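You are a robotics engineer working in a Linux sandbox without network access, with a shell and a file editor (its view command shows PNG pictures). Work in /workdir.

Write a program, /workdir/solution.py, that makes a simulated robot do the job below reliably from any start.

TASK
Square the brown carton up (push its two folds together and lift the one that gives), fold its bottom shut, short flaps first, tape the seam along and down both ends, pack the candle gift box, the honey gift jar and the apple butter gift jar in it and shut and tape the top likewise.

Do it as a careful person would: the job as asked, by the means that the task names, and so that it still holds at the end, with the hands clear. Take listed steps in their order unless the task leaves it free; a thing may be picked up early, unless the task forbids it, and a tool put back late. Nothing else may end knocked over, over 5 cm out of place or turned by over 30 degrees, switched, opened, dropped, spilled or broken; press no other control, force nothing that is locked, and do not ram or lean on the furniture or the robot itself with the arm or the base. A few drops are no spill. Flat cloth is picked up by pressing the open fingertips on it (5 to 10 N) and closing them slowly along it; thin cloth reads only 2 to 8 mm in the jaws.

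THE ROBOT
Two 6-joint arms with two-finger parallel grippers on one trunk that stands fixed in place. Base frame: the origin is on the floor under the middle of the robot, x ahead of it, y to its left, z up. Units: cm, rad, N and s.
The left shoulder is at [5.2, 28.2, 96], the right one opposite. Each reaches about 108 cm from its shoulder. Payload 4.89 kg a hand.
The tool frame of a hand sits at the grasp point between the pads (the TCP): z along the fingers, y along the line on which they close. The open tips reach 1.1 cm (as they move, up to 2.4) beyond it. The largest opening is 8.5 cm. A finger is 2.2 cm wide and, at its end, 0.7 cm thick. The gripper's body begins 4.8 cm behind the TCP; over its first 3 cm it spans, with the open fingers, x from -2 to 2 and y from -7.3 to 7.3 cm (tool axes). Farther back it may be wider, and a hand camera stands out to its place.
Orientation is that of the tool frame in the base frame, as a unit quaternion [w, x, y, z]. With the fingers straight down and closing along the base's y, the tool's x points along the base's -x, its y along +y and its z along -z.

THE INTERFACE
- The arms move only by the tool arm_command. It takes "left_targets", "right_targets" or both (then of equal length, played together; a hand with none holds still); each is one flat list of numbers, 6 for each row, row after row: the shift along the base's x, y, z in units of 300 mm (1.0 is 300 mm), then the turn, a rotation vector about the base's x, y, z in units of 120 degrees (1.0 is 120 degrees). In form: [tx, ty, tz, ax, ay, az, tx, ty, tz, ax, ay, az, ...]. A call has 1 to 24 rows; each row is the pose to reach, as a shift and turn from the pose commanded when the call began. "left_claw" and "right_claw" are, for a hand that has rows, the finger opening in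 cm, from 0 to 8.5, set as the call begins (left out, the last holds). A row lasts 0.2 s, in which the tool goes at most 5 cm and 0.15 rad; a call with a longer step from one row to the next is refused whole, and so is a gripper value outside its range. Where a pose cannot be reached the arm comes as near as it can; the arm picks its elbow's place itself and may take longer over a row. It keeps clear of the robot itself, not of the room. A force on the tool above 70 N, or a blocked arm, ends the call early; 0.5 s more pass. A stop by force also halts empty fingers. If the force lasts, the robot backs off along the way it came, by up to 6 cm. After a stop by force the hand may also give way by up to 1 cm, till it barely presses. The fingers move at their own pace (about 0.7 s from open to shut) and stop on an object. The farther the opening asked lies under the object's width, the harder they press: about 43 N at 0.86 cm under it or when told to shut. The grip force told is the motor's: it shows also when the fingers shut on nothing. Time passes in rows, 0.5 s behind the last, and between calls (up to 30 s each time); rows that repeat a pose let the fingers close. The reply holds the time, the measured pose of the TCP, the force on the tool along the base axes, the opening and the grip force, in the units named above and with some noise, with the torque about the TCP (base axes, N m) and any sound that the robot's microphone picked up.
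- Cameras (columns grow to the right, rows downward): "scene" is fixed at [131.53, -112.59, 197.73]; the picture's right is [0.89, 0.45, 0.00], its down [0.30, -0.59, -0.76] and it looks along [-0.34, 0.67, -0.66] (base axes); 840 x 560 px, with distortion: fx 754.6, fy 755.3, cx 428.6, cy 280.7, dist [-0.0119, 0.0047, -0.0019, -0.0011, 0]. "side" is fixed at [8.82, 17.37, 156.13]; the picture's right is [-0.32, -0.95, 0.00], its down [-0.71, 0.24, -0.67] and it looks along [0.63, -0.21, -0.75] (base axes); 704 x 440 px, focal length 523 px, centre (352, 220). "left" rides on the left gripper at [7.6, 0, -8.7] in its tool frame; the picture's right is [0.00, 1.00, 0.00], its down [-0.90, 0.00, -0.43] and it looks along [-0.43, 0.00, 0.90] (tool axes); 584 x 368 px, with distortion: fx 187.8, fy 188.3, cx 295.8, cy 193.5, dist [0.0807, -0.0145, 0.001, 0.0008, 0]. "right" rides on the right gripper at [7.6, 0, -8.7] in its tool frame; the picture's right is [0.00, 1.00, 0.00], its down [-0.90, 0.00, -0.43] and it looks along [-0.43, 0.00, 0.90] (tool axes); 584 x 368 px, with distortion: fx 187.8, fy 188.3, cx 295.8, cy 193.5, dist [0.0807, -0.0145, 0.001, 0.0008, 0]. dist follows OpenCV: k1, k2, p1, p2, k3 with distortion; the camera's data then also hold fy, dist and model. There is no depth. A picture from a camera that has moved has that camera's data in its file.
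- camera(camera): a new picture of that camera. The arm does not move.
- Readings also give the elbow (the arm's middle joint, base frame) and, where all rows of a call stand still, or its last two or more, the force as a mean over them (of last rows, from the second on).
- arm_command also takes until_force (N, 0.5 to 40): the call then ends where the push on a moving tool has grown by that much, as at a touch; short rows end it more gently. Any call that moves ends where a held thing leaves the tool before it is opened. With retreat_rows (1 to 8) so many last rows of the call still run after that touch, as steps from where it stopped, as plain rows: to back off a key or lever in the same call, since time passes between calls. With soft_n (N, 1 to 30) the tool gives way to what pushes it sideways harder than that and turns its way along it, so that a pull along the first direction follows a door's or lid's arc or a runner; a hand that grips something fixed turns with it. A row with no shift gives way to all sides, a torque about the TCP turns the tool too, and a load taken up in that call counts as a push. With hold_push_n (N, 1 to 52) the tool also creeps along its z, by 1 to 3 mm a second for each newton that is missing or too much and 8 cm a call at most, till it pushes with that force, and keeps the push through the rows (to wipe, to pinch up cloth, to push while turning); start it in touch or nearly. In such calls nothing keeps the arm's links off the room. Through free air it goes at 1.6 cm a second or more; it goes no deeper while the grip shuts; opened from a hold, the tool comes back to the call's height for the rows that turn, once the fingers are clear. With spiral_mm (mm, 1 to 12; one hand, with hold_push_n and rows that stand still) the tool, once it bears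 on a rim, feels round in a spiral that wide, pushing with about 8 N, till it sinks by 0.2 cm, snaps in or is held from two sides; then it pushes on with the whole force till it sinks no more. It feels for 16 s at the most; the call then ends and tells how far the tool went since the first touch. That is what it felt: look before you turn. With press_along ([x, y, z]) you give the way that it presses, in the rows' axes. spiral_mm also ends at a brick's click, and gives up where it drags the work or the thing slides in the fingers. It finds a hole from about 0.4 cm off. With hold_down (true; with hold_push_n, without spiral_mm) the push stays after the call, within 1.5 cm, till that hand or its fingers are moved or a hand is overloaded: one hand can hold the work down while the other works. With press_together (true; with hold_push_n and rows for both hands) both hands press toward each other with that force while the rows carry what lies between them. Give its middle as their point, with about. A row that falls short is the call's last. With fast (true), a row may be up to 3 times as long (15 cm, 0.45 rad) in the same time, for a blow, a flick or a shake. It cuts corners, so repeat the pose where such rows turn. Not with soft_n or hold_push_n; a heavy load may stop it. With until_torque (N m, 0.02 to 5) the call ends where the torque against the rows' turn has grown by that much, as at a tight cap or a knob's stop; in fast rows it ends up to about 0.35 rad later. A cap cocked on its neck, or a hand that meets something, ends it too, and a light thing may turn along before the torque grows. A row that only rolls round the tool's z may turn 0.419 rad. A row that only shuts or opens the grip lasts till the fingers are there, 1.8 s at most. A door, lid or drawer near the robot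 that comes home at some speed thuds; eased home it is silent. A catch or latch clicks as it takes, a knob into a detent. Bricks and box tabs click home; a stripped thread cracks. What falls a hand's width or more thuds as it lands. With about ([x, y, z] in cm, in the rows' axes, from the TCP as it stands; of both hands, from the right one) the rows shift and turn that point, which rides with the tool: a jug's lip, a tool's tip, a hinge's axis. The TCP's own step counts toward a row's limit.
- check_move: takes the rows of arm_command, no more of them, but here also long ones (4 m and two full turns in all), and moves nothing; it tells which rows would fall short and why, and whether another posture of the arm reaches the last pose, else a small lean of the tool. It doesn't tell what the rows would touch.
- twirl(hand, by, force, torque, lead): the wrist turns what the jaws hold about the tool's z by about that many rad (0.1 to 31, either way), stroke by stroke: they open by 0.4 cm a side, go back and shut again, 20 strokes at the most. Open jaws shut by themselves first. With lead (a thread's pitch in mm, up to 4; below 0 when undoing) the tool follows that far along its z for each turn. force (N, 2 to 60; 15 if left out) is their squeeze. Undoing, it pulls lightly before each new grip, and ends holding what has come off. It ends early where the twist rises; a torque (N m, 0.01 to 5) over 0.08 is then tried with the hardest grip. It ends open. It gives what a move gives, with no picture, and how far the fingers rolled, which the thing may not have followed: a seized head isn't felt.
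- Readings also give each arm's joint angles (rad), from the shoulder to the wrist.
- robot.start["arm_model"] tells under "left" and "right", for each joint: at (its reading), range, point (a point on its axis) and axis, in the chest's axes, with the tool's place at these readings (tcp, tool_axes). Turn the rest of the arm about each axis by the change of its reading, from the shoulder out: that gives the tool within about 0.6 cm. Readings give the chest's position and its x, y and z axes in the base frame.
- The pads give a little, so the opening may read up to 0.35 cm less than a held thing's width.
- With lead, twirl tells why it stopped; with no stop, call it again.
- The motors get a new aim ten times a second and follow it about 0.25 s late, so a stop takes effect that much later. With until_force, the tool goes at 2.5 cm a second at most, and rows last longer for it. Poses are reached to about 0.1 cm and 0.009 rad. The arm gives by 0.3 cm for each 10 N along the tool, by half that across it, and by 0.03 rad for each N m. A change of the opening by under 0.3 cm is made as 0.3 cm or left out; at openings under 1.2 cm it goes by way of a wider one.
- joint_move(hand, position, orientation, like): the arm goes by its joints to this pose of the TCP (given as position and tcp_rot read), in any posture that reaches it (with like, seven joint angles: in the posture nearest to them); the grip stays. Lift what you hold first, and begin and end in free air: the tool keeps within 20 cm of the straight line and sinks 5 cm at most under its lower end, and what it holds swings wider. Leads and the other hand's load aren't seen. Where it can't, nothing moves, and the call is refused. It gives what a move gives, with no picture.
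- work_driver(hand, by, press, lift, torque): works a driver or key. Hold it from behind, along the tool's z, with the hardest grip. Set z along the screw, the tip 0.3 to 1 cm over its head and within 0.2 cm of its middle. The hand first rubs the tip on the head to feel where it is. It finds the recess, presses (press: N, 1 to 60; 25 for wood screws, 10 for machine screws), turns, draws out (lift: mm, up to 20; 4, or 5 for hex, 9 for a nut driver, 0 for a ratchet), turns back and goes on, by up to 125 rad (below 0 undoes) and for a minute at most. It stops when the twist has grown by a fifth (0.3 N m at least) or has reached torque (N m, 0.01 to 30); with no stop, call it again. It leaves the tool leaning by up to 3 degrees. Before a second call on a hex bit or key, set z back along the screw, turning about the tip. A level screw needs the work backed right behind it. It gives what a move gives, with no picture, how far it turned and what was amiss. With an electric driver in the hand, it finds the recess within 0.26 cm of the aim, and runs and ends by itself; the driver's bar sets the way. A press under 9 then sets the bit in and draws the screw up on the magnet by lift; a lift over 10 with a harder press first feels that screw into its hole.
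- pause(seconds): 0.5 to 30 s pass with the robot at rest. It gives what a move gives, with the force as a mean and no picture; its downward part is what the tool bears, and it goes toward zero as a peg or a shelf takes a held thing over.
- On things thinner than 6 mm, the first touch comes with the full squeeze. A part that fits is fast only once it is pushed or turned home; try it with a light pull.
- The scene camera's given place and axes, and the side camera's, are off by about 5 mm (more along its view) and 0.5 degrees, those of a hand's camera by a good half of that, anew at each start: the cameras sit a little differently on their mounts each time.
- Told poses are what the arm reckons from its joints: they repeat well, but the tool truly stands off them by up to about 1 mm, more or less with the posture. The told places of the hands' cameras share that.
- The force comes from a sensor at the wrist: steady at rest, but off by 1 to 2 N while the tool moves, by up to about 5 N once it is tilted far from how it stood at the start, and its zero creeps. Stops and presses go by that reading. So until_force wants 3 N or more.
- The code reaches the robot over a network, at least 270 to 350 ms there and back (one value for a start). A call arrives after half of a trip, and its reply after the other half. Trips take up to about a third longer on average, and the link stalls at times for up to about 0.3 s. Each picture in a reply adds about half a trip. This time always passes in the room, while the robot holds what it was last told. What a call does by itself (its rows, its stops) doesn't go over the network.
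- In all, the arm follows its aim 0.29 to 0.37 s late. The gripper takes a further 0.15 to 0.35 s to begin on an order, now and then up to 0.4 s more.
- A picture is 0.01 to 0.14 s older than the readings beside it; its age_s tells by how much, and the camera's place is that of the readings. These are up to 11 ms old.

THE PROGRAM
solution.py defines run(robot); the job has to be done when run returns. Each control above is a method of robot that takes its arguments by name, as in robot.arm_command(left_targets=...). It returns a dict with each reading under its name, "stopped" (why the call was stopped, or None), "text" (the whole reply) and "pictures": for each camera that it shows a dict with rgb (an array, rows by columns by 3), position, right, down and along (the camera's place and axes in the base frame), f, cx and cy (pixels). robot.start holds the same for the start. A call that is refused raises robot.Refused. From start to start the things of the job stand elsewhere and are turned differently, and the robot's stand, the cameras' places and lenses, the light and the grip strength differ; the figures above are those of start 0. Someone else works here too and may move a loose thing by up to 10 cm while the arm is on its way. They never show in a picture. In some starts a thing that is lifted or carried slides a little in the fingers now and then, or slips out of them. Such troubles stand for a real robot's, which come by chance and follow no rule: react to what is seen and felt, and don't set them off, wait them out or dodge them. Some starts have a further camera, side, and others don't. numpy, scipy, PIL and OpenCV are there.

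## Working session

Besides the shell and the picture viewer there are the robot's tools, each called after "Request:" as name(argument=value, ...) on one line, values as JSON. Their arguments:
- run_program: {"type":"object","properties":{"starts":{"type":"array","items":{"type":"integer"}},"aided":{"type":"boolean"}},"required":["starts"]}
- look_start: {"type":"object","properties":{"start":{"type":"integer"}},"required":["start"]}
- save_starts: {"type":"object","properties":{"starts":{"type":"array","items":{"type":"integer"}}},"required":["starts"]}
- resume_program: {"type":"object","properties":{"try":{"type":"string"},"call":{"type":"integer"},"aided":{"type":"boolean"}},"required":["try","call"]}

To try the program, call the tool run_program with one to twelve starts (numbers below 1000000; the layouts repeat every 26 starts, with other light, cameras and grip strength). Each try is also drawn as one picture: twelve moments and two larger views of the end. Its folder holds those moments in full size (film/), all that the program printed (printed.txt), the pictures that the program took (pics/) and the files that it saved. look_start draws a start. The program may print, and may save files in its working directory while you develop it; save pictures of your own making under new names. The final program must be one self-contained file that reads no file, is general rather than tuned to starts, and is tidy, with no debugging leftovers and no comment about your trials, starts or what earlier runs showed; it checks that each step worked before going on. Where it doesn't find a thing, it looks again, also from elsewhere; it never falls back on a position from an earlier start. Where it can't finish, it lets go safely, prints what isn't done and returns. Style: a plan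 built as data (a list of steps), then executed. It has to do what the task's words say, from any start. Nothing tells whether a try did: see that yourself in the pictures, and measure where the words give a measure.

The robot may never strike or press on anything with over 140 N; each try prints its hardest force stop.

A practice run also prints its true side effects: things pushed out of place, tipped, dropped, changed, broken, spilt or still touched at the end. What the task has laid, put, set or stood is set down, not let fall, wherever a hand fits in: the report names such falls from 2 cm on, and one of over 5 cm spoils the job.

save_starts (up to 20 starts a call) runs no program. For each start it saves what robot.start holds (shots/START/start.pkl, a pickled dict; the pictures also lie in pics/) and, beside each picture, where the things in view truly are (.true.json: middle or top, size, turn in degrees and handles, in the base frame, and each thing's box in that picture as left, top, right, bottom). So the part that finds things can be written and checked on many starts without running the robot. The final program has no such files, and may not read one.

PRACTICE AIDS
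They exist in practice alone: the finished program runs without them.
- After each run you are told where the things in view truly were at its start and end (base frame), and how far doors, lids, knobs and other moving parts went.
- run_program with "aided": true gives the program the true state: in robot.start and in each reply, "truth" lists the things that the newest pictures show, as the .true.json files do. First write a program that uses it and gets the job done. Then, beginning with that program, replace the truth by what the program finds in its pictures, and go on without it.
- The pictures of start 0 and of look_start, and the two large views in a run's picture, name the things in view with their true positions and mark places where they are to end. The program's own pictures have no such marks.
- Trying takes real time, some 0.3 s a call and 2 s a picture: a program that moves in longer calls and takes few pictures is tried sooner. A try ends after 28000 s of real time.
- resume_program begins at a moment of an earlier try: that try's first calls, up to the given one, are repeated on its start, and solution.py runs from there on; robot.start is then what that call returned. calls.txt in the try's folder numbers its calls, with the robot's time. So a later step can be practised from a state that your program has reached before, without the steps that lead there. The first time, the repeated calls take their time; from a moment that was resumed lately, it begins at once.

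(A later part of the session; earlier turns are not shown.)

```bash
cd /workdir; python3 tmp/ends2.py 083_start108 083_start96 083_start98 083_start100 083_start104 083_start105 083_start106 083_start107 083_start109 083_start110 083_start111 083_start112; cat tmp/ends2.py
```

```text
# ends2.py prefix: sheets of the bottom tape (bot.png), the top tape (top.png) and the packed gifts (in.png)
import sys,glob,json,os,cv2,numpy as np
def num(f): return int(os.path.basename(f).split('_')[0])
def pos(f): return np.array(json.load(open(f[:-4]+'.json'))['position'])
def tile(d,f,box=(20,280,170,420)):
    im=cv2.imread(f)[box[0]:box[1],box[2]:box[3]].copy()
    cv2.putText(im,os.path.basename(d)[9:]+':'+str(num(f)),(2,14),0,.45,(0,255,255),1); return im
def sheet(name,rows,n):
    while len(rows)%n: rows.append(rows[0]*0)
    cv2.imwrite('/workdir/tmp/'+name,np.vstack([np.hstack(rows[i:i+n]) for i in range(0,len(rows),n)]))
bot,top,ins=[],[],[]
for d in [d for a in sys.argv[1:] for d in sorted(glob.glob('/workdir/runs/%s*'%a))]:
    fs=sorted(glob.glob(d+'/pics/*.png'),key=num)
    pairs=[(a,b) for a,b in zip(fs,fs[1:]) if 'left' in a[-9:] and 'right' in b[-10:] and num(b)-num(a)<=2 and abs(pos(a)[2]-pos(b)[2])<1.5 and 35<np.linalg.norm(pos(a)-pos(b))<75 and pos(a)[2]<118]
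    gaps=[i for i in range(1,len(pairs)) if num(pairs[i][0])-num(pairs[i-1][0])>70 and 105.5<pos(pairs[i-1][0])[2]<110 and i>3]
    bot.append(np.hstack([tile(d,f) for f in pairs[gaps[0]]])); top.append(np.hstack([tile(d,f) for f in pairs[-1]]))
    last=[p for p in pairs if 102.6<pos(p[0])[2]<106][-1]
    ins.append(tile(d,fs[fs.index(last[0])-1],(40,300,140,460)))
sheet('bot.png',bot,3); sheet('top.png',top,3); sheet('in.png',ins,4)
```

View /workdir/tmp/bot.png

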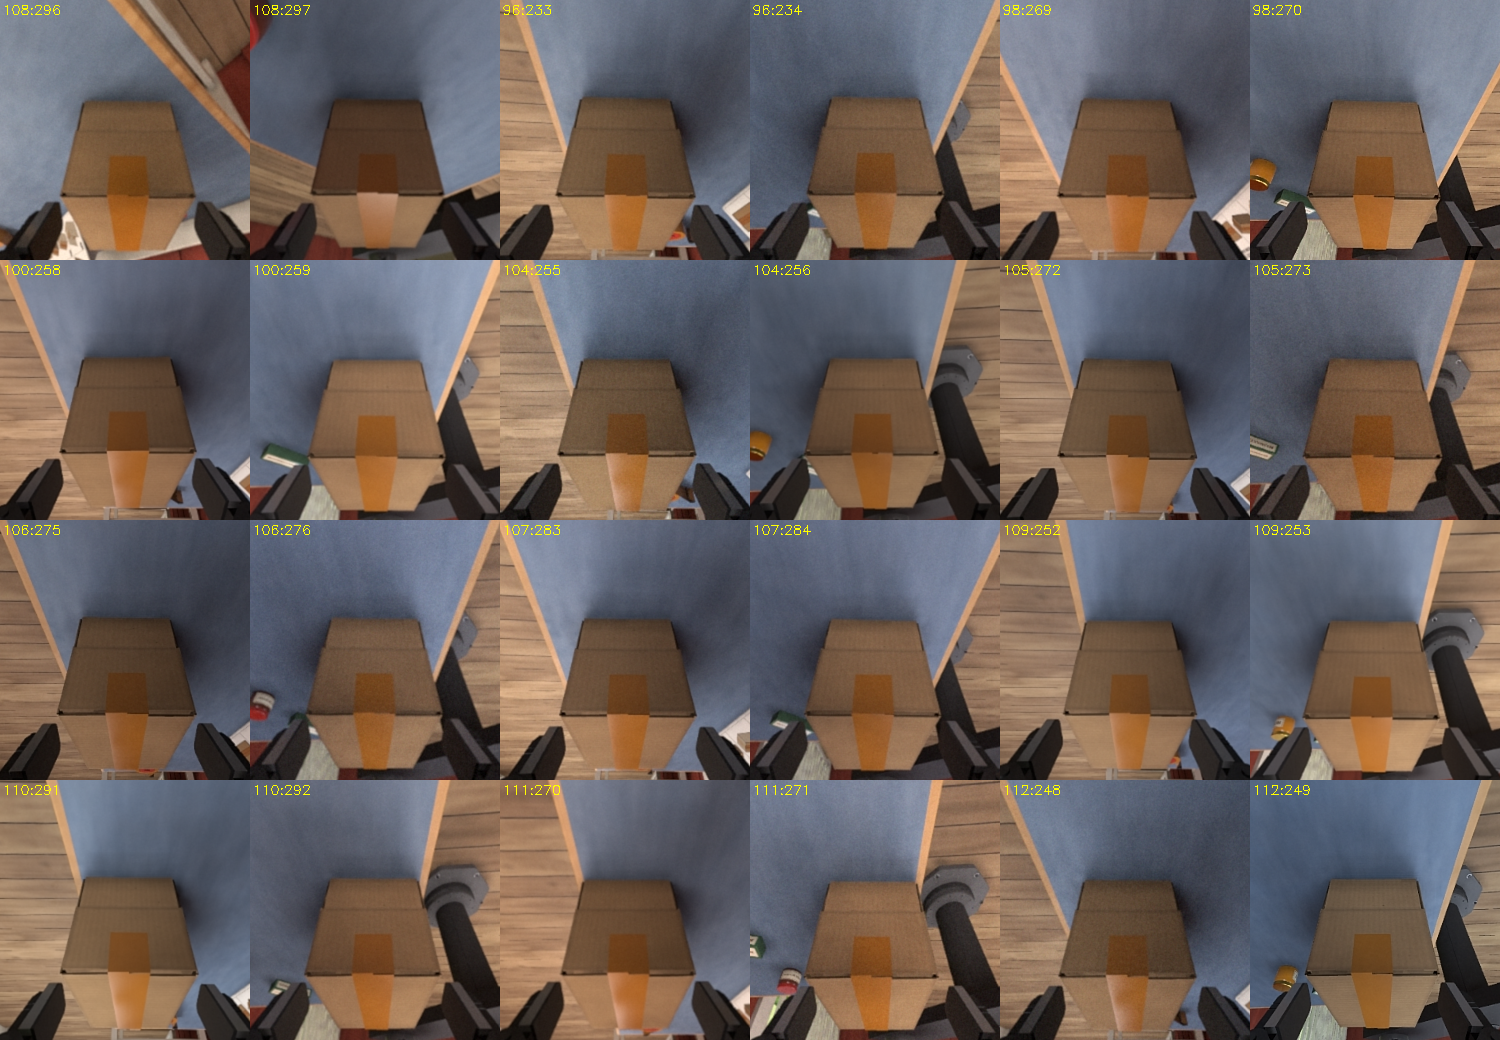

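View /workdir/tmp/top.png

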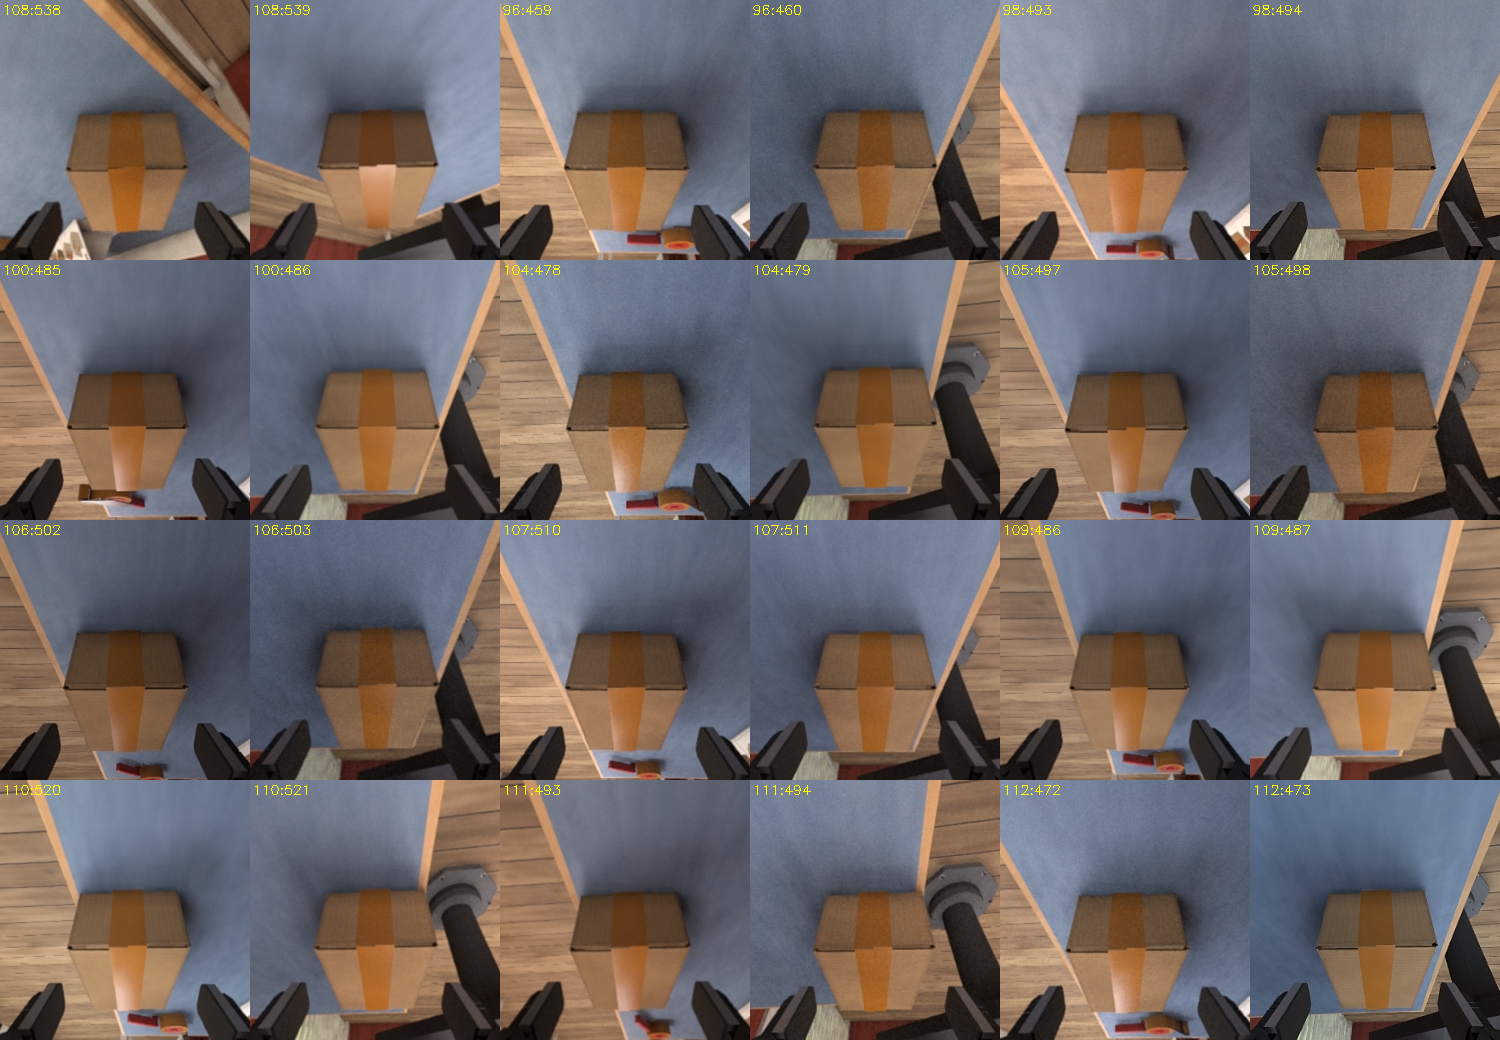

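View /workdir/tmp/in.png

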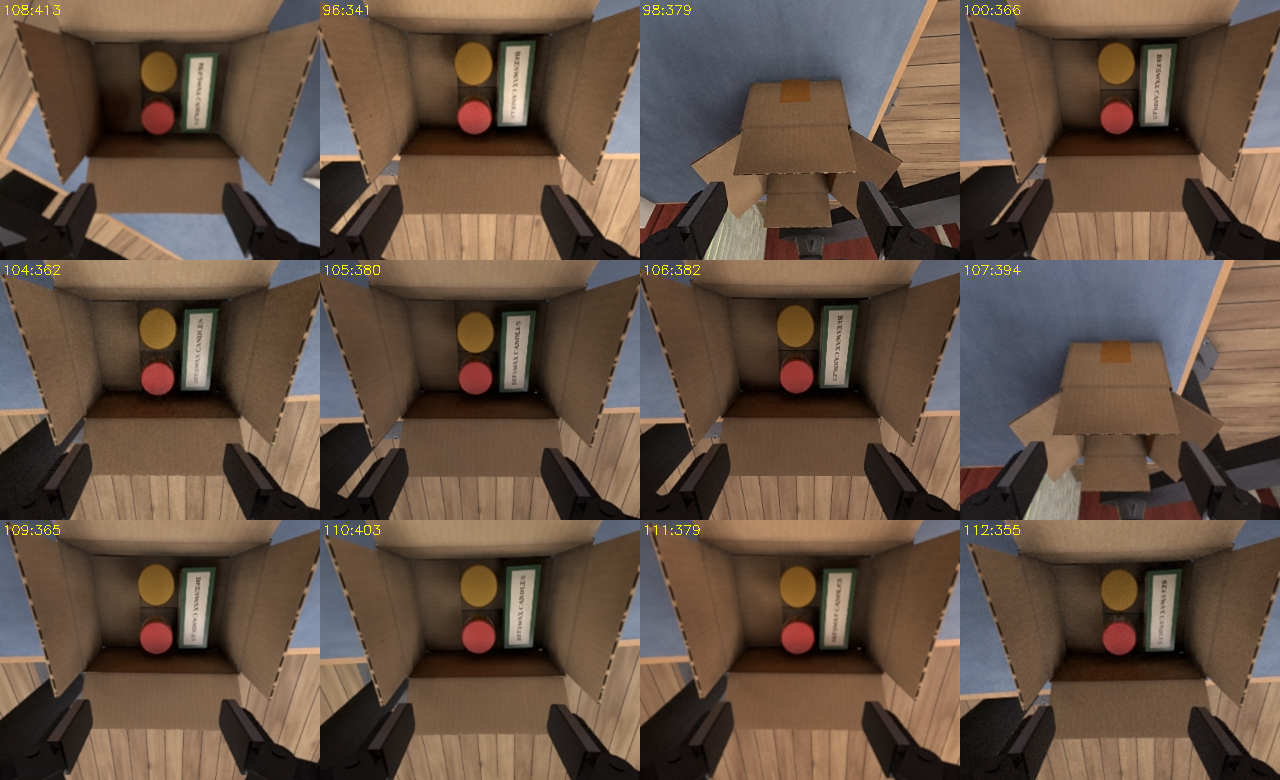

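View /workdir/runs/083_start100/film.png

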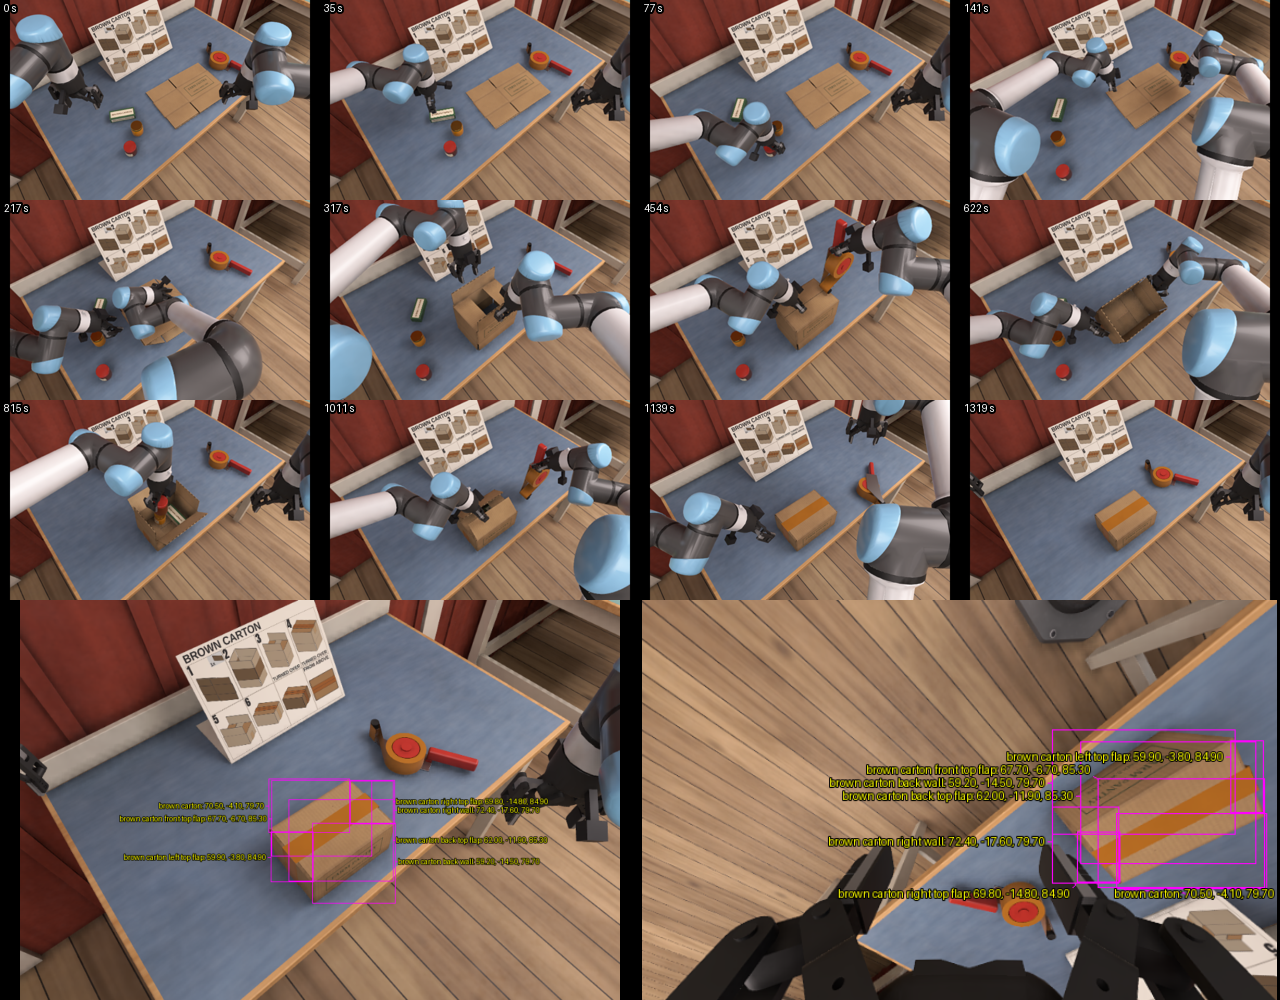

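```bash
cd /workdir; cat src/9_plan.py; wc -l solution.py
```

```text
# ---------------------------------------------------------------- the job

Step = namedtuple('Step', 'what do')
TRIES = 5


class Job:
    def __init__(self, robot):
        self.bench = Bench()
        self.arms = Arms(robot, self.bench)
        self.eyes = Eyes(robot, self.arms, self.bench)
        self.planner = Planner(self.eyes, self.bench)
        self.carton = Carton(self.arms, self.eyes, self.planner)
        self.gifts = Gifts(self.arms, self.eyes, self.planner, self.carton)
        self.gun = TapeGun(self.arms, self.eyes, self.planner)
        self.rake = Rake(self.arms, self.eyes, self.planner, self.gifts, self.gun)
        self.taper = Taper(self.arms, self.eyes, self.carton, self.gun)

    def plan(self):
        carton, gifts, taper = self.carton, self.gifts, self.taper
        return [Step('find the things', self.eyes.take_stock),
                Step('choose where to work', self.planner.choose),
                Step('clear the way', gifts.clear_the_way),
                Step('bring the tape gun within reach', self.rake.fetch),
                Step('square the carton', carton.square),
                Step('turn it bottom up', partial(carton.turn, TUBE, BOTTOM_UP, (SIDE, HALF_TUBE))),
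                Step('fold the short bottom flaps', partial(carton.fold_short_flaps, BOTTOM_UP, BOTTOM_HINGE)),
                Step('fold the long bottom flaps', partial(carton.fold_long_flaps, BOTTOM_UP, BOTTOM_HINGE, 0)),
                Step('tape the bottom', partial(taper.tape, BOTTOM_UP, BOTTOM_HINGE)),
                Step('lay the carton on its side', partial(carton.turn, BOTTOM_UP, LYING, (HALF_TUBE, SIDE))),
                Step('stand it on its bottom', partial(carton.turn, LYING, UPRIGHT, (SIDE, 6.3))),
                Step('spread the long top flaps', carton.spread_flaps),
                *(Step(f'pack the {kind.name}', partial(gifts.pack, kind)) for kind in GOODS),
                Step('fold the short top flaps', partial(carton.fold_short_flaps, UPRIGHT, TOP_HINGE)),
                Step('fold the long top flaps', partial(carton.fold_long_flaps, UPRIGHT, TOP_HINGE, -55)),
                Step('tape the top', partial(taper.tape, UPRIGHT, TOP_HINGE)),
                Step('leave the tape gun in order', self.gun.tidy),
                Step('take the hands away', partial(self.arms.travel, {hand: aside(hand) for hand in HANDS}))]

    def let_go(self):
        """Gets the hands clear, and sets down whatever they hold."""
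        actions = [partial(self.arms.back_off, hand) for hand in HANDS] + [self.gun.put_back, self.gifts.put_down_held]
        for action in actions:
            try:
                action()
            except Trouble as trouble:
                print(f'letting go: {trouble}')

    def attempt(self, step):
        for _ in range(TRIES):
            try:
                step.do()
                return True
            except Trouble as trouble:
                print(f'{step.what}: {trouble}')
                self.let_go()
        return False


def run(robot):
    job = Job(robot)
    plan = job.plan()
    for index, step in enumerate(plan):
        if not job.attempt(step):
            print('Not done: ' + '; '.join(left.what for left in plan[index:]))
            return
    print('The carton is packed and taped.')
2201 solution.py
```

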